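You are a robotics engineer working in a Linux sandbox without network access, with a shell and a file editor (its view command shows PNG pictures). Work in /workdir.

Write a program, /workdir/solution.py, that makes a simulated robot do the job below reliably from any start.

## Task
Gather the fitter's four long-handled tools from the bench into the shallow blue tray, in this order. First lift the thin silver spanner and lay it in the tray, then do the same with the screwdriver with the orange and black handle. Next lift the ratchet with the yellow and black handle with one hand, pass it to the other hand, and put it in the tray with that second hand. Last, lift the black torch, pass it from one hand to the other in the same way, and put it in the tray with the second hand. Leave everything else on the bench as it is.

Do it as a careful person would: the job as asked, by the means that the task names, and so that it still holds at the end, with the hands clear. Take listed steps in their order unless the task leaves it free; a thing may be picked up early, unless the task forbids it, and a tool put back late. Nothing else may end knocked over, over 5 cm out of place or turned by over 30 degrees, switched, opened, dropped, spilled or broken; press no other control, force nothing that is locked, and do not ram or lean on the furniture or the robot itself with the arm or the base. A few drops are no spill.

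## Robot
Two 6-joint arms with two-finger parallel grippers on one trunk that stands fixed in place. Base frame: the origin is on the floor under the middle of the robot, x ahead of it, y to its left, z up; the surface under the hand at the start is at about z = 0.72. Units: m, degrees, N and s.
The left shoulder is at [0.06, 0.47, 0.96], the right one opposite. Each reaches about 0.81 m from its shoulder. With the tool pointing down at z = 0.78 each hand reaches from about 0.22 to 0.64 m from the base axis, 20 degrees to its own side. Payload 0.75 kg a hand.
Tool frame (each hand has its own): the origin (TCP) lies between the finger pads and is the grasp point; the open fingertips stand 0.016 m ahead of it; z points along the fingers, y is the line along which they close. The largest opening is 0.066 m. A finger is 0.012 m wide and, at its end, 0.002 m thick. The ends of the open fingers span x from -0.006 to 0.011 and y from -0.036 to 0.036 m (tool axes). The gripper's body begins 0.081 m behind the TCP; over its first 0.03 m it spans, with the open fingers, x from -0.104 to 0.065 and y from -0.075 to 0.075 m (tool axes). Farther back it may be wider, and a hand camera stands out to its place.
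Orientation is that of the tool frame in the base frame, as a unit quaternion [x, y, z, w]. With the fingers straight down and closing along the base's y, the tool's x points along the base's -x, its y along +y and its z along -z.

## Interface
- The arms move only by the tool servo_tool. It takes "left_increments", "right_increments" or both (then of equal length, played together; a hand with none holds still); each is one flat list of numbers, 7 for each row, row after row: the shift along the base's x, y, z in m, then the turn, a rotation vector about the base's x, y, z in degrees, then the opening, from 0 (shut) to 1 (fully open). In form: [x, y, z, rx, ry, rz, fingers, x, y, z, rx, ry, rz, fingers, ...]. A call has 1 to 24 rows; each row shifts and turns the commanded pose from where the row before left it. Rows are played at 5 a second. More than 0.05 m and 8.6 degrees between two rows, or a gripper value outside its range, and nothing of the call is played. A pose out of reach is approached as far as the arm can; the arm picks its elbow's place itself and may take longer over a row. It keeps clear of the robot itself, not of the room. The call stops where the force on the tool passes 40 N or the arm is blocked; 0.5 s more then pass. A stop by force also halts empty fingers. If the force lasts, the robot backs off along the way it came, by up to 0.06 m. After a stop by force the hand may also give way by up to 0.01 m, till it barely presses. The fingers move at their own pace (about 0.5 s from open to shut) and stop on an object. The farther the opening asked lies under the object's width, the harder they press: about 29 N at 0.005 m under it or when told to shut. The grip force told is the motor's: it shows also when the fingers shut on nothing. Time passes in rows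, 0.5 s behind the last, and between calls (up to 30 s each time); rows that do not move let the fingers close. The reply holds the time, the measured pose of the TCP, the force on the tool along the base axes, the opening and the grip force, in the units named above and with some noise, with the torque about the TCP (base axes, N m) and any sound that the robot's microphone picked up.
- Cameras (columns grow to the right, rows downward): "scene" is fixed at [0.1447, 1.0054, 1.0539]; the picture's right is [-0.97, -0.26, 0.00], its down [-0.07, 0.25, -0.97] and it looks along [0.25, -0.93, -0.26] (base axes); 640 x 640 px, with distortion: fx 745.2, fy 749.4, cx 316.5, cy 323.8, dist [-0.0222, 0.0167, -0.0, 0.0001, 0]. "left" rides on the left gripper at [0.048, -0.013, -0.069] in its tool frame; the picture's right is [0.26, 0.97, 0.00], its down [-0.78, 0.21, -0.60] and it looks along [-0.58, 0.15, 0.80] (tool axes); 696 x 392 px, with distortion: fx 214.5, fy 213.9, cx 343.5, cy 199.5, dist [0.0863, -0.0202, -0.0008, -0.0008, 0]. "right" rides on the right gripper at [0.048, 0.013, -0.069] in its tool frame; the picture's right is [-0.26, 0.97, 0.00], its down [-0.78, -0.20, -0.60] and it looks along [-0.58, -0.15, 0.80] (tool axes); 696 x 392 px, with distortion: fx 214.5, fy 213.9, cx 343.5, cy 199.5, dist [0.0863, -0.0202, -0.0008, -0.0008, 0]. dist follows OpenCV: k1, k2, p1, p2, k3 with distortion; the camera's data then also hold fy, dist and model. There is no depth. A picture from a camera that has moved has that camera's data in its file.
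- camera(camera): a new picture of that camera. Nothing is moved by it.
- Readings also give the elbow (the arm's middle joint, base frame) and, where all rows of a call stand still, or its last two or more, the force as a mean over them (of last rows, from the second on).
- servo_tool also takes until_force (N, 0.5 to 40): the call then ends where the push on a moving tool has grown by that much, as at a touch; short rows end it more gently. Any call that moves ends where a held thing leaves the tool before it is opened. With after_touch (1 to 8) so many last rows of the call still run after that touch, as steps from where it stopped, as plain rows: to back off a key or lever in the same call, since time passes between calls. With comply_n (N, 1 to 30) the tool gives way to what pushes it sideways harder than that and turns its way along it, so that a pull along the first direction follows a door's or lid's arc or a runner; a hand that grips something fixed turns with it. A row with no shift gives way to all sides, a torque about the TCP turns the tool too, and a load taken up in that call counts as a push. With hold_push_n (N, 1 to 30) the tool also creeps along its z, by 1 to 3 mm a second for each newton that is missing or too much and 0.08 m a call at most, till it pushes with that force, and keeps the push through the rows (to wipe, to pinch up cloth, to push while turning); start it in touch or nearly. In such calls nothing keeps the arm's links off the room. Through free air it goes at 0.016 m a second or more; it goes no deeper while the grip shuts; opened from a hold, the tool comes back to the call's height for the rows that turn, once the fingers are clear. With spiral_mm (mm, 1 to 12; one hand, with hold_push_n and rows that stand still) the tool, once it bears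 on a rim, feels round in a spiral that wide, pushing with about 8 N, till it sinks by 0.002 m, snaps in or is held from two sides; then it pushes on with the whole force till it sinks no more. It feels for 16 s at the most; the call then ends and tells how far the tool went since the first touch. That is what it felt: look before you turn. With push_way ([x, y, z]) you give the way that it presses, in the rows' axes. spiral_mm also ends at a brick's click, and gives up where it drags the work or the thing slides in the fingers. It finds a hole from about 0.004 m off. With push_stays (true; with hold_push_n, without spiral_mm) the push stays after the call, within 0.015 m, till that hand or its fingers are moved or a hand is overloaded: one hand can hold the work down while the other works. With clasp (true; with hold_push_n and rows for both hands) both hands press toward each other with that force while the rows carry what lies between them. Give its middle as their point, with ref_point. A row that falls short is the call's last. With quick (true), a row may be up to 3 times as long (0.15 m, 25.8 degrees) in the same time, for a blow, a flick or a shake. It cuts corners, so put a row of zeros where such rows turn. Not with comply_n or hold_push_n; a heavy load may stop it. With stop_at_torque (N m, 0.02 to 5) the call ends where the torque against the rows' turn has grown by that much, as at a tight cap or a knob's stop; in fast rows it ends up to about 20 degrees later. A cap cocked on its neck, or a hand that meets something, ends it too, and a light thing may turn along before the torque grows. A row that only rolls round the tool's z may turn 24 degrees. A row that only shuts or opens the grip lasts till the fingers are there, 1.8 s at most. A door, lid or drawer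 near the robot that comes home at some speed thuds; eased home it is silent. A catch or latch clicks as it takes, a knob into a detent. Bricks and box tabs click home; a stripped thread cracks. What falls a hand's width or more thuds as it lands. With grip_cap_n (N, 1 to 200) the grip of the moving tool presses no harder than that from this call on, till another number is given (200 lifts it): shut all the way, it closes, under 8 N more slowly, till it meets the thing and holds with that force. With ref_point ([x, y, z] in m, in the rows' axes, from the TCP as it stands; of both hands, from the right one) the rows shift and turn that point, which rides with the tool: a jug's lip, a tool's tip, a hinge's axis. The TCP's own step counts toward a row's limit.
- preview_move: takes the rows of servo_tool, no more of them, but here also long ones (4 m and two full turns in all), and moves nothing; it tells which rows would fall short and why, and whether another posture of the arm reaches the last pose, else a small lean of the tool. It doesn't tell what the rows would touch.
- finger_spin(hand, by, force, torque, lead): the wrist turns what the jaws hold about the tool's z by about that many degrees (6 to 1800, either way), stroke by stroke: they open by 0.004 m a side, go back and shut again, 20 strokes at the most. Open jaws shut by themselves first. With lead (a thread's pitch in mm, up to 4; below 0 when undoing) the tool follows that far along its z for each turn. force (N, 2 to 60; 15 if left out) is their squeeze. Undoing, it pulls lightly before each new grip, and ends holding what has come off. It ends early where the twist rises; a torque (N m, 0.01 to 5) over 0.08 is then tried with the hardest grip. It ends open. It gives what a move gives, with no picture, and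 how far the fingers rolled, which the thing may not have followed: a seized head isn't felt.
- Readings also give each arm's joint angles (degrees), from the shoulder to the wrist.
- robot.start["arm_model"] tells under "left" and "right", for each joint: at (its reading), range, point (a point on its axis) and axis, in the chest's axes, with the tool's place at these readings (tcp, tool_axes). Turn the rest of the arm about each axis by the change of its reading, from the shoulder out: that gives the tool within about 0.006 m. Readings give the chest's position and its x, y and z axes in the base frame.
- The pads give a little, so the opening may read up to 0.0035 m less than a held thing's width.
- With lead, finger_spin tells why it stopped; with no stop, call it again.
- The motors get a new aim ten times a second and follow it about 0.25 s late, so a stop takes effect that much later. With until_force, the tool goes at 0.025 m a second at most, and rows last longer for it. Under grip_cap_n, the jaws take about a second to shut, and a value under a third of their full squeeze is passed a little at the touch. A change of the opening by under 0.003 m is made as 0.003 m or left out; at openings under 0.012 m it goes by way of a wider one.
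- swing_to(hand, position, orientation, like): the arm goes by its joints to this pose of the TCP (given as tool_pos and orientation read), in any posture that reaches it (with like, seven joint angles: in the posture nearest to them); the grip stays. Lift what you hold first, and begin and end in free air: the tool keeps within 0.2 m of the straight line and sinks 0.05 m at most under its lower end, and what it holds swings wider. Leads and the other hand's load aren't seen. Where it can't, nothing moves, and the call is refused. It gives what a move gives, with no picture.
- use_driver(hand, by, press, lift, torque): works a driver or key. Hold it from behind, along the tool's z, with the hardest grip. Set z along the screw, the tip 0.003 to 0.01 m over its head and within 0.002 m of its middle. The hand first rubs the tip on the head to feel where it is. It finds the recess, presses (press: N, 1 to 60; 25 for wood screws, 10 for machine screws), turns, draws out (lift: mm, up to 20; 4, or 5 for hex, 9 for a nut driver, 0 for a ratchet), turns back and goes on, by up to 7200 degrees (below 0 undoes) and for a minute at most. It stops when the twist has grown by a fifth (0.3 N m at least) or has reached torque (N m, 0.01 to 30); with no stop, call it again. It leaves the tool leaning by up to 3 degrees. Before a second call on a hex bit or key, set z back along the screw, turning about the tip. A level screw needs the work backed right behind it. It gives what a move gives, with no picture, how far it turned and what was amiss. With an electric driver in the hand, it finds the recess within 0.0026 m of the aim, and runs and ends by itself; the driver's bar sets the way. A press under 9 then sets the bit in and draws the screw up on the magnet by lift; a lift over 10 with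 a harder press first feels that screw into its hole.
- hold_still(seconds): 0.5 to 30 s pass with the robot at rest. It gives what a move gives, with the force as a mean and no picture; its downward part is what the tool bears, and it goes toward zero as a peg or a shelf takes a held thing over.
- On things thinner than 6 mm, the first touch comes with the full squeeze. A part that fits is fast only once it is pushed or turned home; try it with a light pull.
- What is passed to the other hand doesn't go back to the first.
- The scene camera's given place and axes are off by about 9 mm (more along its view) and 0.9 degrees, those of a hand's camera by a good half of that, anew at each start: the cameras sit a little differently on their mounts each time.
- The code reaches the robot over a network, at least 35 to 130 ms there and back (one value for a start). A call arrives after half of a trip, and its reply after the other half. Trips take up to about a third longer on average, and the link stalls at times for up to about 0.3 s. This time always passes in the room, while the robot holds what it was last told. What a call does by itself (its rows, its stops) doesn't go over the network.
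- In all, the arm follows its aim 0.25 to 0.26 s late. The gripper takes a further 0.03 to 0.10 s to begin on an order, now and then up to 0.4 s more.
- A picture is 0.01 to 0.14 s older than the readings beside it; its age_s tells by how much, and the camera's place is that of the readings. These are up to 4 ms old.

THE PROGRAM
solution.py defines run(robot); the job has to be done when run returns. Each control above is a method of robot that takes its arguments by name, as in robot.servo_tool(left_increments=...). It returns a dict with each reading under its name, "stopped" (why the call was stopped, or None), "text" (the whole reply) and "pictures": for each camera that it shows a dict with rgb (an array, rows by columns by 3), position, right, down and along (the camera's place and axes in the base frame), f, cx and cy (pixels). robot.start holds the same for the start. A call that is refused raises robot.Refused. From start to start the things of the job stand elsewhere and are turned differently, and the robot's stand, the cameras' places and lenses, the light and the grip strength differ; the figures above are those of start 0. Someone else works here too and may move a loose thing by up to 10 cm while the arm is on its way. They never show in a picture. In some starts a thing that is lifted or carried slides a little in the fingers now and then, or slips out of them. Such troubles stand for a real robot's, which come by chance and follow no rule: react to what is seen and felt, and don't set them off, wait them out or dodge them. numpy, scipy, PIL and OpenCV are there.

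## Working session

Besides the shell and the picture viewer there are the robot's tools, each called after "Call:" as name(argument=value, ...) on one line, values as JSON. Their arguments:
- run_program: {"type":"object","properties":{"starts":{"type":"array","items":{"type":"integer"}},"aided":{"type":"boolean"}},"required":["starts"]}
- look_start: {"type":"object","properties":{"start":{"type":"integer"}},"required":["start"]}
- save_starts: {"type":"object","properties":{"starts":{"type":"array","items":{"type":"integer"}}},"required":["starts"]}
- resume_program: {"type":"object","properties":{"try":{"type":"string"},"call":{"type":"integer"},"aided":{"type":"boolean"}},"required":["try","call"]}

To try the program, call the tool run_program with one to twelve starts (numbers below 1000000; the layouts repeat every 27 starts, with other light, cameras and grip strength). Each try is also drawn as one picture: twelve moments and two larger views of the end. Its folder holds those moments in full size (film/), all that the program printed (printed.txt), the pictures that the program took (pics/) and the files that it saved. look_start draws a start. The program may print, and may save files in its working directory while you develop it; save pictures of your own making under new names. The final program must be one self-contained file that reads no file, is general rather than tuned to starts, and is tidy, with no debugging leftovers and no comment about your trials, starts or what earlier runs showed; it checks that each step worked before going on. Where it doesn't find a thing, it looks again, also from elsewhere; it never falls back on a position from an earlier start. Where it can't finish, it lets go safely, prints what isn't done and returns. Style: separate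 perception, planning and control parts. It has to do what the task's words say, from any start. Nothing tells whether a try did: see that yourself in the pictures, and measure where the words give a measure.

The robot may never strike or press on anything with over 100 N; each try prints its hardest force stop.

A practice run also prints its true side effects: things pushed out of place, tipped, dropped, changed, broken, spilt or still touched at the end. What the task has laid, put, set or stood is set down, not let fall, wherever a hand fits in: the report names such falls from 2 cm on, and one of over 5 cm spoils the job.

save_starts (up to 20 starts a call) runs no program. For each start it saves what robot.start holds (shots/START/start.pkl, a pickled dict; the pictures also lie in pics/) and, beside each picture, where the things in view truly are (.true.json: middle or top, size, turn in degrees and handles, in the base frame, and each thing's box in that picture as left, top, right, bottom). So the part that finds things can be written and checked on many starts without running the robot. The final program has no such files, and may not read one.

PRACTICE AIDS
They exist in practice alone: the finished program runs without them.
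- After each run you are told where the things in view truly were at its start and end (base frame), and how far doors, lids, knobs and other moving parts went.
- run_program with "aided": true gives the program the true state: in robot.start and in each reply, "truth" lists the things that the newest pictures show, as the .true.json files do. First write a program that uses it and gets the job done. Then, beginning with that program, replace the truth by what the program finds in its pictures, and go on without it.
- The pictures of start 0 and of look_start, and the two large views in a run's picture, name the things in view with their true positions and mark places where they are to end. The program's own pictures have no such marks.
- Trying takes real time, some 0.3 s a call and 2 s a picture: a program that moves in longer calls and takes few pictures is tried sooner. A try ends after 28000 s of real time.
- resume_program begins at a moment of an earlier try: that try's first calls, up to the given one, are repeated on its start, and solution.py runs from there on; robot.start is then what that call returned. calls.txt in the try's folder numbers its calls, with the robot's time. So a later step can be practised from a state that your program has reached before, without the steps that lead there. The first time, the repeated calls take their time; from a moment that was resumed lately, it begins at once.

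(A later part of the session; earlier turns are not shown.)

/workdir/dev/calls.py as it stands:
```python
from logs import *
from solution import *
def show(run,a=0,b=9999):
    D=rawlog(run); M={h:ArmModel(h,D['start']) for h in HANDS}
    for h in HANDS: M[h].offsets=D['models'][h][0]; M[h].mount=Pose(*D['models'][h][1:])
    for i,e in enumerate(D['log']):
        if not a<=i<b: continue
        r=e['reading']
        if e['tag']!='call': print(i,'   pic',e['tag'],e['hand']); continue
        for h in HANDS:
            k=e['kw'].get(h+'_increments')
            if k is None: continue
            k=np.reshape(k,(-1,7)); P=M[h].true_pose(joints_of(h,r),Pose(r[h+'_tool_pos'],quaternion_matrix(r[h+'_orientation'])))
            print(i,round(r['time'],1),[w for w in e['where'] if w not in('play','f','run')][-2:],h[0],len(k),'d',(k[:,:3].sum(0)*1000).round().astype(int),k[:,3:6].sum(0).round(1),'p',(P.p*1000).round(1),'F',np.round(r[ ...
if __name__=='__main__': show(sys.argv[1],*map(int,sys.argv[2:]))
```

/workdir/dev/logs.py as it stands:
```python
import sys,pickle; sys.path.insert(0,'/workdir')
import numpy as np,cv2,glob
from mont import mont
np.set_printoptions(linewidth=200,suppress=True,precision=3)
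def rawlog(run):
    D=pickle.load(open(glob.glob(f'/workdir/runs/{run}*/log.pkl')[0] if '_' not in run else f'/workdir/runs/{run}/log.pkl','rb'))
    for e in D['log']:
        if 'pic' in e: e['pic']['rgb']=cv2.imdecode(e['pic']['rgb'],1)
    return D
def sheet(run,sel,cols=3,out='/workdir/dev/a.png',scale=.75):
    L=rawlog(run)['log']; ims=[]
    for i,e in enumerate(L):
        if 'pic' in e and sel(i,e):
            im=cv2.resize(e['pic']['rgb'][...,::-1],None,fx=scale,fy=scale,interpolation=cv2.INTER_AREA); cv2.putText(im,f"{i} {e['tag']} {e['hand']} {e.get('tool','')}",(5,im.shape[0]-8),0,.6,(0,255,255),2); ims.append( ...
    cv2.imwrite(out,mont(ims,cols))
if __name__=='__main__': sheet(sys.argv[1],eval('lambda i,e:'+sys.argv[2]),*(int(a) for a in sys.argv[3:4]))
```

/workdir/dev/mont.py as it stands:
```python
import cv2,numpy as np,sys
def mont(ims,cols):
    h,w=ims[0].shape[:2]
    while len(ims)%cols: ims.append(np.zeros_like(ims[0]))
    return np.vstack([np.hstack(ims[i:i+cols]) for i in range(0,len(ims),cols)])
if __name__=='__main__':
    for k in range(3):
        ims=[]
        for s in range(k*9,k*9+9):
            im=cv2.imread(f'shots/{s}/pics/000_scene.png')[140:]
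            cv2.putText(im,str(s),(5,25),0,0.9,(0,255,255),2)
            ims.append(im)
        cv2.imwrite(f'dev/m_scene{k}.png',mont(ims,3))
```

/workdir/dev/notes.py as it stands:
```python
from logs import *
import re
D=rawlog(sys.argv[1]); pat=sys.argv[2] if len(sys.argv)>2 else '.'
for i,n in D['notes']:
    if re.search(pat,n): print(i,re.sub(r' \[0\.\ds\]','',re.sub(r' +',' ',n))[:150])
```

Call:
run_program(starts=[71,106,116,124,132,128], aided=true)

```text
start 71: the program ran to its end; ended at 377 s after 187 calls; force stops 0; side effects: none; picture: runs/022_start71/film.png
truly, at the start (base frame, m): spanner middle [0.464, -0.32, 0.724], turned 102.0 degrees; work tray top [0.37, -0.028, 0.722], turned 114.0 degrees; cross screwdriver middle [0.48, 0.356, 0.735], turned 0.0 degrees; ratchet middle [0.471, 0.195, 0.736], turned 9.0 degrees; work tray middle [0.37, -0.028, 0.731], turned 114.0 degrees; torch middle [0.518, 0.545, 0.742], turned -4.0 degrees; cleaner spray bottle trigger middle [0.604, -0.177, 0.9], turned to -0.0 degrees (shut 0.0, open 20.0); metal sleeve middle [0.66, 0.326, 0.755], turned -90.0 degrees; cleaner spray bottle middle [0.62, -0.204, 0.832], turned -60.0 degrees; rubber stamp middle [0.63, 0.446, 0.759], turned -80.0 degrees; red-taped reject bush middle [0.68, -0.01, 0.756], turned -90.0 degrees; grooved bush middle [0.7, 0.11, 0.756], turned -90.0 degrees
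truly, at the end (base frame, m): spanner middle [0.386, -0.004, 0.728], turned -65.0 degrees; work tray top [0.37, -0.03, 0.722], turned 114.0 degrees; cross screwdriver middle [0.37, -0.041, 0.739], turned -65.0 degrees; ratchet middle [0.416, -0.017, 0.737], turned -66.0 degrees; work tray middle [0.37, -0.03, 0.731], turned 114.0 degrees; torch middle [0.339, -0.072, 0.74], turned -60.0 degrees; oil bottle cap middle [0.63, -0.374, 0.897], turned -90.0 degrees; cleaner spray bottle trigger middle [0.604, -0.177, 0.9], turned to -0.0 degrees (shut 0.0, open 20.0); way oil bottle middle [0.63, -0.374, 0.811], turned -90.0 degrees; rubber stamp middle [0.63, 0.446, 0.759], turned -80.0 degrees; cleaner spray bottle middle [0.62, -0.204, 0.832], turned -60.0 degrees
truly, parts that move: cleaner spray bottle trigger turns from 0 (shut) to 20 (open) degrees: -0 at the start, -0 to -0 on the way, -0 at the end; press lever turns from 0 (shut) to 58 (open) degrees: -0 at the start, -0 to -0 on the way, -0 at the end; left bench drawer slides from 0 (shut) to 340 (open) mm: 0 at the start, 0 to 0 on the way, 0 at the end; right bench drawer slides from 0 (shut) to 340 (open) mm: 0 at the start, 0 to 0 on the way, 0 at the end; gauge plunger slides from 0 (shut) to 14 (open) mm: -0 at the start, -0 to -0 on the way, -0 at the end; parts scale tare button slides from 0 (shut) to 2 (open) mm: -0 at the start, -0 to -0 on the way, -0 at the end
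All four lie in the tray.

start 106: the program ran to its end; ended at 386 s after 186 calls; force stops 0; side effects: none; picture: runs/022_start106/film.png
truly, at the start (base frame, m): spanner middle [0.405, -0.268, 0.724], turned -25.0 degrees; work tray top [0.33, 0.085, 0.722], turned 116.0 degrees; cross screwdriver middle [0.307, 0.391, 0.735], turned 89.0 degrees; ratchet middle [0.517, 0.304, 0.736], turned -5.0 degrees; work tray middle [0.33, 0.085, 0.731], turned 116.0 degrees; torch middle [0.443, 0.628, 0.742], turned -50.0 degrees; cleaner spray bottle trigger middle [0.554, -0.11, 0.9], turned to -0.0 degrees (shut 0.0, open 20.0); rubber stamp middle [0.58, 0.514, 0.759], turned -80.0 degrees; metal sleeve middle [0.61, 0.394, 0.755], turned -90.0 degrees; cleaner spray bottle middle [0.57, -0.137, 0.832], turned -60.0 degrees; red-taped reject bush middle [0.63, -0.01, 0.756], turned -90.0 degrees; grooved bush middle [0.65, 0.11, 0.756], turned -90.0 degrees; marker pen middle [0.705, 0.55, 0.729], turned -96.0 degrees; right bench drawer middle [0.395, -0.207, 0.594], slid to 0.0 (shut 0.0, open 0.34); oil bottle cap middle [0.58, -0.306, 0.897], turned -90.0 degrees
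truly, at the end (base frame, m): spanner middle [0.323, 0.059, 0.728], turned -62.0 degrees; work tray top [0.323, 0.08, 0.722], turned 116.0 degrees; cross screwdriver middle [0.338, 0.089, 0.739], turned -62.0 degrees; ratchet middle [0.373, 0.096, 0.737], turned -61.0 degrees; work tray middle [0.323, 0.08, 0.731], turned 116.0 degrees; torch middle [0.271, 0.088, 0.739], turned 117.0 degrees; oil bottle cap middle [0.58, -0.306, 0.897], turned -90.0 degrees; way oil bottle middle [0.58, -0.306, 0.811], turned -90.0 degrees; rubber stamp middle [0.58, 0.514, 0.759], turned -80.0 degrees; cleaner spray bottle trigger middle [0.554, -0.11, 0.9], turned to -0.0 degrees (shut 0.0, open 20.0); metal sleeve middle [0.61, 0.394, 0.755], turned -90.0 degrees; cleaner spray bottle middle [0.57, -0.137, 0.832], turned -60.0 degrees
truly, parts that move: cleaner spray bottle trigger turns from 0 (shut) to 20 (open) degrees: -0 at the start, -0 to -0 on the way, -0 at the end; right bench drawer slides from 0 (shut) to 340 (open) mm: 0 at the start, 0 to 0 on the way, 0 at the end; gauge plunger slides from 0 (shut) to 14 (open) mm: -0 at the start, -0 to -0 on the way, -0 at the end; press ram slides from 0 (shut) to 19 (open) mm: 0 at the start, 0 to 0 on the way, 0 at the end; press lever turns from 0 (shut) to 58 (open) degrees: -0 at the start, -0 to -0 on the way, -0 at the end; left bench drawer slides from 0 (shut) to 340 (open) mm: 0 at the start, 0 to 0 on the way, 0 at the end; parts scale tare button slides from 0 (shut) to 2 (open) mm: -0 at the start, -0 to -0 on the way, -0 at the end
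All four lie in the tray.

start 116: the program ran to its end; ended at 406 s after 198 calls; force stops 0; side effects: none; picture: runs/022_start116/film.png
truly, at the start (base frame, m): spanner middle [0.384, -0.458, 0.724], turned 58.0 degrees; work tray top [0.339, -0.111, 0.722], turned -1.0 degrees; cross screwdriver middle [0.338, 0.184, 0.735], turned -102.0 degrees; ratchet middle [0.484, 0.146, 0.736], turned 54.0 degrees; work tray middle [0.339, -0.111, 0.731], turned -1.0 degrees; torch middle [0.411, 0.447, 0.742], turned 175.0 degrees; cleaner spray bottle trigger middle [0.554, -0.275, 0.9], turned to -0.0 degrees (shut 0.0, open 20.0); cleaner spray bottle middle [0.57, -0.302, 0.832], turned -60.0 degrees; metal sleeve middle [0.61, 0.229, 0.755], turned -90.0 degrees; grooved bush middle [0.65, 0.16, 0.756], turned -90.0 degrees; red-taped reject bush middle [0.63, 0.04, 0.756], turned -90.0 degrees; rubber stamp middle [0.58, 0.349, 0.759], turned -80.0 degrees; oil bottle cap middle [0.58, -0.471, 0.897], turned -90.0 degrees; way oil bottle middle [0.58, -0.471, 0.811], turned -90.0 degrees; parts scale tare button middle [0.754, -0.015, 0.739], slid to -0.0 (shut 0.0, open 0.002); gauge plunger middle [0.825, -0.2, 0.901], slid to -0.0 (shut 0.0, open 0.014)
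truly, at the end (base frame, m): spanner middle [0.359, -0.082, 0.728], turned -178.0 degrees; work tray top [0.338, -0.109, 0.722], turned -1.0 degrees; cross screwdriver middle [0.333, -0.108, 0.732], turned 177.0 degrees; ratchet middle [0.327, -0.057, 0.737], turned 179.0 degrees; work tray middle [0.338, -0.109, 0.731], turned -1.0 degrees; torch middle [0.312, -0.148, 0.739], turned -178.0 degrees; cleaner spray bottle trigger middle [0.554, -0.275, 0.9], turned to -0.0 degrees (shut 0.0, open 20.0); oil bottle cap middle [0.58, -0.471, 0.897], turned -90.0 degrees; cleaner spray bottle middle [0.57, -0.302, 0.832], turned -60.0 degrees; way oil bottle middle [0.58, -0.471, 0.811], turned -90.0 degrees; rubber stamp middle [0.58, 0.349, 0.759], turned -80.0 degrees
truly, parts that move: cleaner spray bottle trigger turns from 0 (shut) to 20 (open) degrees: -0 at the start, -0 to -0 on the way, -0 at the end; parts scale tare button slides from 0 (shut) to 2 (open) mm: -0 at the start, -0 to -0 on the way, -0 at the end; gauge plunger slides from 0 (shut) to 14 (open) mm: -0 at the start, -0 to -0 on the way, -0 at the end; press ram slides from 0 (shut) to 19 (open) mm: 0 at the start, 0 to 0 on the way, 0 at the end; press lever turns from 0 (shut) to 58 (open) degrees: -0 at the start, -0 to -0 on the way, -0 at the end; right bench drawer slides from 0 (shut) to 340 (open) mm: 0 at the start, 0 to 0 on the way, 0 at the end; left bench drawer slides from 0 (shut) to 340 (open) mm: 0 at the start, 0 to 0 on the way, 0 at the end
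All four lie in the tray.

start 124: the program ran to its end; ended at 419 s after 218 calls; force stops 0; side effects: none; picture: runs/022_start124/film.png
truly, at the start (base frame, m): spanner middle [0.405, -0.291, 0.724], turned 11.0 degrees; work tray top [0.346, 0.024, 0.722], turned -146.0 degrees; cross screwdriver middle [0.381, 0.378, 0.735], turned 17.0 degrees; ratchet middle [0.504, 0.253, 0.736], turned -176.0 degrees; work tray middle [0.346, 0.024, 0.731], turned -146.0 degrees; torch middle [0.292, 0.558, 0.742], turned 169.0 degrees; rubber stamp middle [0.58, 0.468, 0.759], turned -80.0 degrees; metal sleeve middle [0.61, 0.348, 0.755], turned -90.0 degrees; cleaner spray bottle trigger middle [0.554, -0.155, 0.9], turned to -0.0 degrees (shut 0.0, open 20.0); cleaner spray bottle middle [0.57, -0.182, 0.832], turned -60.0 degrees; red-taped reject bush middle [0.63, -0.01, 0.756], turned -90.0 degrees; marker pen middle [0.705, 0.55, 0.729], turned -96.0 degrees; grooved bush middle [0.65, 0.11, 0.756], turned -90.0 degrees
truly, at the end (base frame, m): spanner middle [0.317, 0.035, 0.728], turned 37.0 degrees; work tray top [0.345, 0.026, 0.722], turned -147.0 degrees; cross screwdriver middle [0.361, 0.035, 0.739], turned -146.0 degrees; ratchet middle [0.323, 0.078, 0.736], turned 32.0 degrees; work tray middle [0.345, 0.026, 0.731], turned -147.0 degrees; torch middle [0.351, -0.022, 0.74], turned -140.0 degrees; oil bottle cap middle [0.58, -0.352, 0.897], turned -90.0 degrees; way oil bottle middle [0.58, -0.352, 0.811], turned -90.0 degrees; cleaner spray bottle trigger middle [0.554, -0.155, 0.9], turned to -0.0 degrees (shut 0.0, open 20.0); rubber stamp middle [0.58, 0.468, 0.759], turned -80.0 degrees; cleaner spray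 bottle middle [0.57, -0.182, 0.832], turned -60.0 degrees; metal sleeve middle [0.61, 0.348, 0.755], turned -90.0 degrees
truly, parts that move: cleaner spray bottle trigger turns from 0 (shut) to 20 (open) degrees: -0 at the start, -0 to -0 on the way, -0 at the end; gauge plunger slides from 0 (shut) to 14 (open) mm: -0 at the start, -0 to -0 on the way, -0 at the end; press ram slides from 0 (shut) to 19 (open) mm: 0 at the start, 0 to 0 on the way, 0 at the end; press lever turns from 0 (shut) to 58 (open) degrees: -0 at the start, -0 to -0 on the way, -0 at the end; left bench drawer slides from 0 (shut) to 340 (open) mm: 0 at the start, 0 to 0 on the way, 0 at the end; right bench drawer slides from 0 (shut) to 340 (open) mm: 0 at the start, 0 to 0 on the way, 0 at the end; parts scale tare button slides from 0 (shut) to 2 (open) mm: -0 at the start, -0 to -0 on the way, -0 at the end
The ratchet: the fingers didn't get hold of it.
All four lie in the tray.

start 132: the program ran to its end; ended at 471 s after 262 calls; force stops 2, the hardest at 40 N; side effects: none; picture: runs/022_start132/film.png
truly, at the start (base frame, m): spanner middle [0.307, -0.188, 0.724], turned 102.0 degrees; work tray top [0.466, 0.122, 0.722], turned 135.0 degrees; cross screwdriver middle [0.502, 0.375, 0.735], turned 168.0 degrees; ratchet middle [0.549, 0.299, 0.736], turned -179.0 degrees; work tray middle [0.466, 0.122, 0.731], turned 135.0 degrees; torch middle [0.354, 0.582, 0.742], turned 171.0 degrees; cleaner spray bottle trigger middle [0.604, -0.129, 0.9], turned to -0.0 degrees (shut 0.0, open 20.0); rubber stamp middle [0.63, 0.494, 0.759], turned -80.0 degrees; metal sleeve middle [0.66, 0.374, 0.755], turned -90.0 degrees; cleaner spray bottle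 middle [0.62, -0.156, 0.832], turned -60.0 degrees
truly, at the end (base frame, m): spanner middle [0.479, 0.09, 0.728], turned -45.0 degrees; work tray top [0.467, 0.12, 0.722], turned 135.0 degrees; cross screwdriver middle [0.508, 0.15, 0.739], turned 134.0 degrees; ratchet middle [0.44, 0.089, 0.737], turned -45.0 degrees; work tray middle [0.467, 0.12, 0.731], turned 135.0 degrees; torch middle [0.499, 0.116, 0.74], turned 126.0 degrees; oil bottle cap middle [0.63, -0.326, 0.897], turned -90.0 degrees; way oil bottle middle [0.63, -0.326, 0.811], turned -90.0 degrees; left bench drawer middle [0.445, 0.437, 0.594], slid to 0.0 (shut 0.0, open 0.34); cleaner spray bottle trigger middle [0.604, -0.129, 0.9], turned to -0.0 degrees (shut 0.0, open 20.0); rubber stamp middle [0.63, 0.494, 0.759], turned -80.0 degrees
truly, parts that move: cleaner spray bottle trigger turns from 0 (shut) to 20 (open) degrees: -0 at the start, -0 to -0 on the way, -0 at the end; press lever turns from 0 (shut) to 58 (open) degrees: -0 at the start, -0 to -0 on the way, -0 at the end; left bench drawer slides from 0 (shut) to 340 (open) mm: 0 at the start, 0 to 0 on the way, 0 at the end; right bench drawer slides from 0 (shut) to 340 (open) mm: 0 at the start, 0 to 0 on the way, 0 at the end; parts scale tare button slides from 0 (shut) to 2 (open) mm: -0 at the start, -0 to -0 on the way, -0 at the end
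The screwdriver: stopped in row 6 (left hand): the held thing left the tool.
The torch: something was in the way.
The screwdriver: it isn't where it was expected.
Stopped: the screwdriver wasn't found.
Not seen in the tray: screwdriver.

start 128: the program ran to its end; ended at 391 s after 197 calls; force stops 0; side effects: none; picture: runs/022_start128/film.png
truly, at the start (base frame, m): spanner middle [0.492, -0.35, 0.724], turned 121.0 degrees; work tray top [0.444, 0.014, 0.722], turned -179.0 degrees; cross screwdriver middle [0.413, 0.329, 0.735], turned 122.0 degrees; ratchet middle [0.41, 0.135, 0.736], turned 1.0 degrees; work tray middle [0.444, 0.014, 0.731], turned -179.0 degrees; torch middle [0.55, 0.416, 0.742], turned -102.0 degrees; rubber stamp middle [0.63, 0.351, 0.759], turned -80.0 degrees; metal sleeve middle [0.66, 0.231, 0.755], turned -90.0 degrees; cleaner spray bottle trigger middle [0.604, -0.272, 0.9], turned to -0.0 degrees (shut 0.0, open 20.0); grooved bush middle [0.7, 0.16, 0.756], turned -90.0 degrees; cleaner spray bottle middle [0.62, -0.299, 0.832], turned -60.0 degrees; red-taped reject bush middle [0.68, 0.04, 0.756], turned -90.0 degrees
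truly, at the end (base frame, m): spanner middle [0.423, 0.006, 0.728], turned 179.0 degrees; work tray top [0.444, 0.017, 0.722], turned 179.0 degrees; cross screwdriver middle [0.439, 0.053, 0.739], turned -6.0 degrees; ratchet middle [0.449, 0.026, 0.736], turned -178.0 degrees; work tray middle [0.444, 0.017, 0.731], turned 179.0 degrees; torch middle [0.424, -0.025, 0.739], turned -2.0 degrees; cleaner spray bottle trigger middle [0.604, -0.272, 0.9], turned to -0.0 degrees (shut 0.0, open 20.0); oil bottle cap middle [0.63, -0.469, 0.897], turned -90.0 degrees; cleaner spray bottle middle [0.62, -0.299, 0.832], turned -60.0 degrees; way oil bottle middle [0.63, -0.469, 0.811], turned -90.0 degrees; rubber stamp middle [0.63, 0.351, 0.759], turned -80.0 degrees
truly, parts that move: cleaner spray bottle trigger turns from 0 (shut) to 20 (open) degrees: -0 at the start, -0 to -0 on the way, -0 at the end; press lever turns from 0 (shut) to 58 (open) degrees: -0 at the start, -0 to -0 on the way, -0 at the end; left bench drawer slides from 0 (shut) to 340 (open) mm: 0 at the start, 0 to 0 on the way, 0 at the end; right bench drawer slides from 0 (shut) to 340 (open) mm: 0 at the start, 0 to 0 on the way, 0 at the end; gauge plunger slides from 0 (shut) to 14 (open) mm: -0 at the start, -0 to -0 on the way, -0 at the end; parts scale tare button slides from 0 (shut) to 2 (open) mm: -0 at the start, -0 to -0 on the way, -0 at the end
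The spanner: it has been moved.
All four lie in the tray.
```

```bash
cd /workdir/dev; python notes.py 022_start132 | sed -n '/==== screwdriver/,$p' | cut -c1-150; python notes.py 022_start124 | sed -n '/==== ratchet/,/==== torch/p' | cut -c1-150
```

```text
72 ==== screwdriver
72 plan_laying screwdriver left cost 46.1 at [ -6. -45. 14.] tilt 16
72 plan_grasp screwdriver left>left cost 1.1 open 0.056 tilt 14
72 plan_grasp screwdriver left>right cost 0.2 open 0.059 tilt 2
74 search_tool screwdriver 1 0.60/1.00 at [0.51 0.378 0.732] 168
74 plan_laying screwdriver left cost 46.0 at [ -6. -45. 14.] tilt 16
74 plan_grasp screwdriver left>left cost 1.1 open 0.056 tilt 14
76 still_there screwdriver True 0.66/0.61 at [0.51 0.379 0.732] 168
78 close_in left short 0.4 off [-1. 1. -0.]
79 still_there screwdriver True 0.49/0.59 at [0.511 0.377 0.732] 168
80 set_opening left 0.000 -> 0.0317
81 >>>> The screwdriver: stopped in row 6 (left hand): the held thing left the tool.
82 set_opening left 0.014 -> 0.0141
85 plan_laying screwdriver left cost 45.9 at [ -6. -45. 14.] tilt 16
85 plan_grasp screwdriver left>left cost 1.0 open 0.056 tilt 14
85 plan_grasp screwdriver left>right cost 0.2 open 0.059 tilt 2
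87 search_tool screwdriver 1 0.58/1.00 at [0.512 0.375 0.732] 169
87 plan_laying screwdriver left cost 46.0 at [ -6. -45. 14.] tilt 16
87 plan_grasp screwdriver left>left cost 1.1 open 0.056 tilt 14
89 still_there screwdriver True 0.66/0.62 at [0.512 0.375 0.732] 169
92 close_in left short -1.1 off [-1. 0. 1.]
93 still_there screwdriver True 0.48/0.59 at [0.514 0.374 0.732] 169
94 set_opening left 0.000 -> 0.0314
95 plan_laying screwdriver left cost 44.5 at [ -6. -45. 14.] tilt 16
99 fit_tray ('[-1. -1. 0.] -0.4', 1)
102 close_in left short 1.3 off [-1. 2. -1.]
103 set_opening left 0.039 -> 0.0393
108 fit_tray ('[ 1. -2. 0.] 1.1', 1)
108 search_tool screwdriver 1 0.59/0.82 at [0.517 0.151 0.734] 131
108 lies_in screwdriver True [ -9. -50. 14.] -4
108 ==== ratchet
108 plan_grasp ratchet left>right cost 0.8 open 0.037 tilt 0
108 plan_grasp ratchet right>left cost 9591.9 open 0.037 tilt 49
110 search_tool ratchet 1 0.58/1.00 at [0.556 0.3 0.732] -176
110 plan_grasp ratchet left>right cost 0.6 open 0.037 tilt 0
112 still_there ratchet True 0.59/0.89 at [0.556 0.3 0.732] -176
114 close_in left short -0.7 off [ 1. -0. 1.]
115 still_there ratchet True 0.52/0.86 at [0.557 0.299 0.732] -175
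116 set_opening left 0.000 -> 0.0156
117 plan_laying ratchet right cost 52.7 at [-0. 45. 14.] tilt 38
117 plan_pass [0.35457007 0. 0.88 ] 0 cost 1.5
121 fit_offered ratchet 0.62/0.68 at [0.356 0.005 0.881] -7 d [ 0. 2. -0.] swing -6 x 0.021
121 plan_pass [0.35483038 0. 0.88 ] 0 cost 0.8
126 close_in right short -1.0 off [ 0. -1. 1.]
127 set_opening right 0.000 -> 0.0118
128 set_opening left 0.056 -> 0.0562
131 plan_laying ratchet right cost 53.3 at [-0. 45. 14.] tilt 38
137 fit_tray ('[ 1. -1. 0.] -0.3', 1)
141 close_in right short -1.7 off [ 0. -1. 1.]
142 set_opening right 0.019 -> 0.0196
147 fit_tray ('[-2. 3. 0.] -0.1', 1)
147 search_tool ratchet 1 0.69/0.94 at [0.444 0.086 0.734] -46
147 lies_in ratchet True [-3. 46. 14.] -1
147 ==== torch
147 plan_grasp torch left>right cost 0.1 open 0.054 tilt 3
147 plan_grasp torch right>left cost 55471.6 open 0.054 tilt 44
149 search_tool torch 1 0.56/1.00 at [0.357 0.587 0.739] 172
149 plan_grasp torch left>right cost 0.0 open 0.054 tilt 3
151 still_there torch True 0.54/0.88 at [0.357 0.587 0.739] 172
155 close_in left short -2.1 off [ 1. -1. 2.]
156 still_there torch True 0.48/0.83 at [0.357 0.586 0.739] 172
157 set_opening left 0.000 -> 0.0262
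158 plan_laying torch right cost 83.1 at [ 24. -12. 21.] tilt 46
158 plan_pass [0.33428508 0. 0.88 ] 0 cost 2.4
162 fit_offered torch 0.59/0.59 at [0.336 0.002 0.878] -1 d [ 1. -0. -0.] swing -1 x 0.013
162 plan_pass [0.33486194 0. 0.88 ] 0 cost 1.1
167 close_in right short 1.0 off [-0. -0. -1.]
168 set_opening right 0.000 -> 0.0274
169 set_opening left 0.056 -> 0.0562
172 plan_laying torch right cost 81.0 at [ 24. -12. 21.] tilt 46
177 fit_tray ('[-1. -4. 0.] 0.4', 1)
181 close_in right short 34.7 off [ -6. -24. -25.]
181 >>>> The torch: something was in the way.
182 set_opening left 0.014 -> 0.0141
192 close_in right short 0.5 off [ 1. -1. -1.]
193 set_opening right 0.035 -> 0.0352
194 plan_laying torch right cost 89.9 at [-24. -12. 21.] tilt 44
194 plan_grasp torch right>right cost 0.3 open 0.054 tilt 9
194 plan_grasp torch right>left cost 0.2 open 0.054 tilt 9
196 search_tool torch 1 0.57/1.00 at [0.378 0.003 0.739] 136
196 plan_laying torch right cost 89.9 at [-24. -12. 21.] tilt 44
196 plan_grasp torch right>right cost 0.3 open 0.054 tilt 9
198 still_there torch True 0.48/0.83 at [0.38 0.001 0.739] 136
202 close_in right short -2.4 off [2. 1. 2.]
203 still_there torch True 0.37/0.81 at [0.378 0.002 0.739] 135
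204 set_opening right 0.000 -> 0.0272
205 plan_laying torch right cost 90.5 at [-24. -12. 21.] tilt 44
210 fit_tray ('[-0. 1. 0.] -0.1', 1)
212 close_in right short 21.8 off [ -1. -14. -17.]
213 set_opening right 0.034 -> 0.0344
219 fit_tray ('[1. 2. 0.] 0.0', 1)
219 search_tool torch 1 0.68/0.62 at [0.51 0.118 0.739] 128
219 lies_in torch True [-26. -22. 21.] -7
219 ==== screwdriver
221 fit_tray ('[ 1. -0. 0.] -0.0', 1)
221 search_tool screwdriver 1 0.71/0.39 at [0.517 0.152 0.734] 134
223 fit_tray ('[-0. -0. 0.] -0.1', 1)
223 search_tool screwdriver 1 0.49/0.36 at [0.535 0.141 0.731] -55
225 fit_tray ('[0. 0. 0.] 0.1', 1)
225 search_tool screwdriver 1 0.68/0.39 at [0.517 0.152 0.734] 134
225 >>>> The screwdriver: it isn't where it was expected.
246 fit_tray ('[ 1. -1. 0.] -0.4', 12)
246 search_tool screwdriver 12 0.48/0.27 at [0.481 0.219 0.732] 127 [2.0s]
258 fit_tray ('[-0. -0. 0.] 0.2', 20)
258 search_tool screwdriver 20 0.36/0.50 at [0.582 0.074 0.732] -55 [2.4s]
258 >>>> Stopped: the screwdriver wasn't found.
262 >>>> Not seen in the tray: screwdriver.
100 ==== ratchet
100 plan_grasp ratchet left>right cost 0.7 open 0.037 tilt 0
100 plan_grasp ratchet right>left cost 2834.4 open 0.037 tilt 49
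102 search_tool ratchet 1 0.60/1.00 at [0.507 0.251 0.732] -175
102 plan_grasp ratchet left>right cost 0.6 open 0.037 tilt 0
105 still_there ratchet True 0.64/0.89 at [0.507 0.251 0.732] -175
107 close_in left short -1.1 off [-0. -0. 1.]
108 still_there ratchet True 0.54/0.85 at [0.505 0.25 0.732] -174
109 set_opening left 0.000 -> 0.0152
110 plan_laying ratchet right cost 4.3 at [-0. 51. 14.] tilt 29
110 plan_pass [ 3.34488492e-01 -4.22362209e-18 8.80000000e-01] 180 cost 2.3
114 fit_offered ratchet 0.62/0.72 at [ 0.336 -0.005 0.882] -178 d [-1. 5. 0.] swing 2 x 0.020
114 plan_pass [ 3.34981928e-01 -4.28405064e-18 8.80000000e-01] 180 cost 1.4
118 close_in right short -0.5 off [1. 1. 1.]
119 set_opening right 0.000 -> 0.0195
119 >>>> The ratchet: the fingers didn't get hold of it.
120 set_opening right 0.034 -> 0.0333
131 close_in left short -0.4 off [-0. 2. 0.]
132 set_opening left 0.023 -> 0.0232
133 plan_grasp ratchet left>right cost 0.6 open 0.037 tilt 0
133 plan_grasp ratchet right>left cost 1561.9 open 0.037 tilt 49
135 search_tool ratchet 1 0.65/1.00 at [0.332 0.243 0.732] 44
135 plan_grasp ratchet left>right cost 0.6 open 0.037 tilt 0
137 still_there ratchet True 0.65/0.89 at [0.332 0.242 0.732] 44
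139 close_in left short -0.3 off [-0. -0. 0.]
140 still_there ratchet True 0.61/0.87 at [0.332 0.242 0.732] 44
141 set_opening left 0.000 -> 0.0152
142 plan_laying ratchet right cost 4.3 at [-0. 51. 14.] tilt 29
142 plan_pass [ 3.34461074e-01 -4.22026446e-18 8.80000000e-01] 180 cost 2.0
146 fit_offered ratchet 0.60/0.73 at [0.332 0.001 0.882] 179 d [ 3. -2. 0.] swing -0 x 0.020
146 plan_pass [ 3.33151607e-01 -4.05990100e-18 8.80000000e-01] 180 cost 1.4
150 close_in right short -0.6 off [-0. 1. 1.]
151 set_opening right 0.000 -> 0.0173
152 set_opening left 0.056 -> 0.0553
154 plan_laying ratchet right cost 3.7 at [-0. 51. 14.] tilt 29
161 fit_tray ('[2. 3. 0.] -0.3', 1)
164 close_in right short -1.7 off [-1. -0. 1.]
165 set_opening right 0.020 -> 0.0195
171 fit_tray (None, 1)
171 fit_tray (None, 1)
171 search_tool ratchet 1 0.63/0.82 at [0.327 0.077 0.732] 32
171 lies_in ratchet True [ 9. 56. 14.] -0
171 ==== torch
212 ==== ratchet
214 fit_tray (None, 1)
214 fit_tray (None, 1)
214 search_tool ratchet 1 0.64/0.82 at [0.326 0.076 0.734] 32
214 lies_in ratchet True [10. 56. 14.] -1
218 >>>> All four lie in the tray.
```

View /workdir/runs/022_start132/film.png

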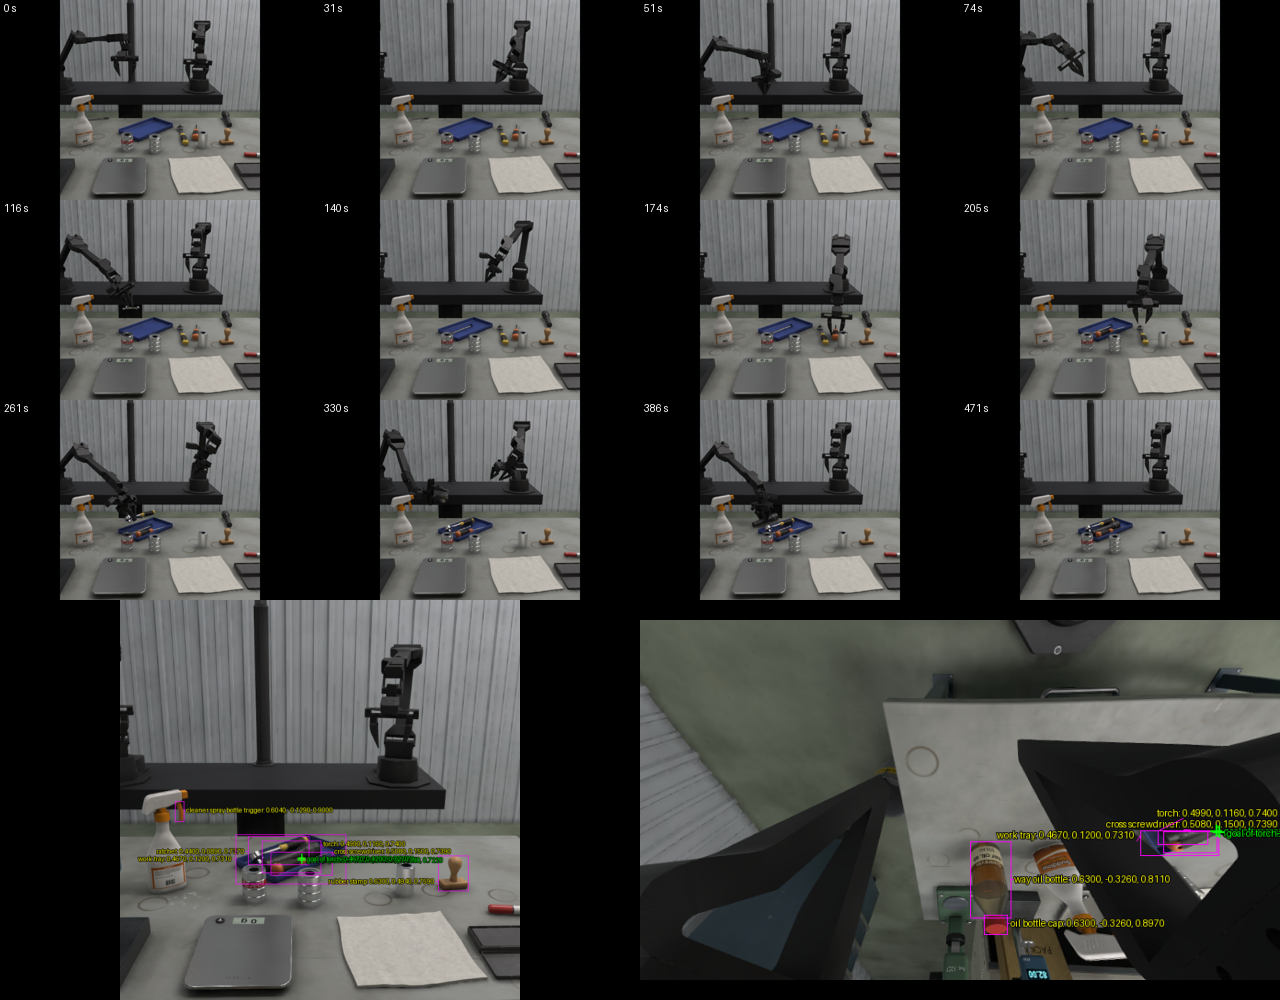

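```bash
cd /workdir/dev; python calls.py 022_start132 170 182 | cut -c1-260;  python calls.py 022_start132 204 215 | cut -c1-260; python calls.py 022_start124 114 121 | cut -c1-200; python logs.py 022_start132 'i in(176,209,218,220,222,224)' 2
```

```text
170 329.6 ['travel', 'follow'] l 24 d [-44 224  61] [   2.8 -112.2  -75.9] p [298.4 291.6 963.4] F [15 -5 -2] o 0.0659 q [-15   1 118 -34  82 -36] 
171 332.9 ['travel', 'follow'] l 13 d [-21 108  37] [ 20.7 -36.1 -43.2] p [273.3 400.5 999.8] F [12 -3  3] o 0.0659 q [-20 -24 126   2  79  -5] 
172 338.7 ['travel', 'follow'] r 24 d [133  87 -22] [-14.9 -93.2  59.7] p [428.6  88.3 851.4] F [-17 -20   2] o 0.0274 q [ 48  59  46  44  56 -86] 
173 341.5 ['travel', 'follow'] r 11 d [47 43  1] [ -4.  -48.8  12.7] p [477.3 127.  842.7] F [-11 -16   3] o 0.0274 q [ 55  63  39  12  34 -99] 
174 342.7 ['hover', 'follow'] r 3 d [  1   3 -47] [ 0.7 -0.4  0. ] p [480.5 129.  798.3] F [3 4 3] o 0.0272 q [  55   68   38   13   29 -101] 
175 345.8 ['travel', 'follow'] l 12 d [ 88 -74   6] [-31.9 -12.6 -61.6] p [ 357.9  329.8 1010.1] F [-13   1  -3] o 0.0 q [ -9  -9 115 -29  73  79] 
176    pic watch_tray left
177 347.1 ['settle', 'follow'] r 2 d [ 4  1 -1] [-0.1  0.4  0.1] p [480.5 131.2 792.3] F [-20 -27   5] o 0.0272 q [  55   70   36   13   30 -101] 
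178 348.1 ['settle', 'follow'] r 2 d [ 3 -1  3] [ 0.2  0.4 -0.2] p [482.8 132.4 796.4] F [-21 -26   4] o 0.0272 q [  54   70   34   14   31 -101] 
179 349.2 ['close_in', 'follow'] r 3 d [ -1   0 -33] [-0.2 -0.1  0.2] p [483.3 130.9 789.6] F [3 6 2] o 0.0272 q [  54   71   34   14   30 -102] 
180 350.2 ['close_in', 'close_in'] r 7 d [ -2   2 -40] [-0.3 -0.1  0.3] p [482.9 129.8 784.4] F [3 5 3] o 0.0272 q [  54   71   36   15   29 -102] 
181 352.5 ['recover', 'set_opening'] l 3 d [0 0 0] [0. 0. 0.] p [ 359.4  329.7 1010.4] F [3 0 3] o 0.0141 q [ -9  -9 115 -29  73  79] 
204 388.2 ['rise', 'follow'] r 7 d [  2  -1 117] [ 1.  -1.1 -0.9] p [382.4  -2.9 844.6] F [  0   1 -11] o 0.0272 q [ 57  44  63  -2  64 -86] 
205 390.3 ['travel', 'follow'] r 7 d [115 113 -19] [ 25.1 -22.9  -1.1] p [505.3 107.7 841.3] F [-18 -25   2] o 0.0272 q [ 55  65  35 -10  37 -81] 
206 391.9 ['hover', 'follow'] r 5 d [  1   1 -48] [ 0.3 -0.3  0.6] p [511.2 107.1 799.4] F [2 4 4] o 0.0272 q [ 55  68  36 -11  30 -80] 
207 392.9 ['settle', 'follow'] r 2 d [-4  2 -3] [-0.5  0.4  0.4] p [509.7 107.  796.4] F [-5 -8  4] o 0.0262 q [ 55  69  36 -10  30 -80] 
208 396.0 ['travel', 'follow'] l 12 d [ 90 -95   5] [-30.9 -11.9 -61.7] p [ 362.2  307.3 1007.9] F [-12   2  -2] o 0.0 q [-13  -7 114 -29  71  75] 
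209    pic watch_tray left
210 397.3 ['close_in', 'follow'] r 3 d [ -1   1 -29] [0.1 0.2 0.1] p [507.4 105.6 773.6] F [3 4 2] o 0.0262 q [ 55  71  36 -11  29 -80] 
211 398.3 ['close_in', 'close_in'] r 5 d [ -1   3 -25] [0.1 0.1 0.2] p [505.8 106.2 770.8] F [2 4 3] o 0.0262 q [ 55  71  37 -10  28 -80] 
212 399.8 ['lower', 'set_opening'] r 3 d [0 0 0] [0. 0. 0.] p [505.  104.5 765.4] F [ -6 -10   3] o 0.0344 q [ 55  71  38 -11  27 -79] 
213 401.6 ['withdraw', 'follow'] r 6 d [-23 -23  63] [ 1.6 -0.8  0.7] p [481.6  79.2 807.2] F [14 23 -9] o 0.0344 q [ 56  56  60 -14  20 -76] 
214 403.0 ['rise', 'follow'] r 4 d [ 1  0 43] [ 0.5 -0.5 -0.3] p [481.   82.1 846.5] F [-1  0 -9] o 0.0344 q [ 56  52  59 -11  24 -79] 
114 216.6 ['travel', 'follow'] r 18 d [  30  -63 -110] [64.4 46.   2.7] p [310.8 -75.8 889.1] F [3 3 4] o 0.056 q [ 34  39 107  91  82 -51] 
115 217.7 ['settle', 'follow'] r 3 d [-12  30   0] [ 0.9 -0.9  0. ] p [297.4 -50.6 886.1] F [-10  -9   8] o 0.056 q [ 38  40 106  95  80 -52] 
116 218.9 ['close_in', 'follow'] r 3 d [-13  29  -2] [-0.  -0.3 -0.1] p [285.6 -20.2 880.9] F [-4 -5  5] o 0.056 q [ 42  42 104  98  77 -52] 
117 220.1 ['close_in', 'close_in'] r 3 d [-7 11  2] [0.  0.2 0.2] p [278.4  -8.5 883.6] F [ -9 -11   6] o 0.056 q [ 44  42 103 100  76 -51] 
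118 221.7 ['shut_on', 'set_opening'] r 3 d [0 0 0] [0. 0. 0.] p [279.7  -7.9 882.7] F [-6 -8  6] o 0.0195 q [ 44  42 103 100  76 -51] 
119 223.9 ['recover', 'set_opening'] r 3 d [0 0 0] [0. 0. 0.] p [279.8  -7.8 882.9] F [-2 -1  2] o 0.0333 q [ 44  42 103 100  76 -51] 
120 225.7 ['withdraw', 'follow'] r 6 d [ 29 -55  17] [ 0.6 -1.  -0.3] p [305.2 -59.2 887.7] F [  8   8 -10] o 0.0333 q [ 36  40 106  93  80 -52] 
```

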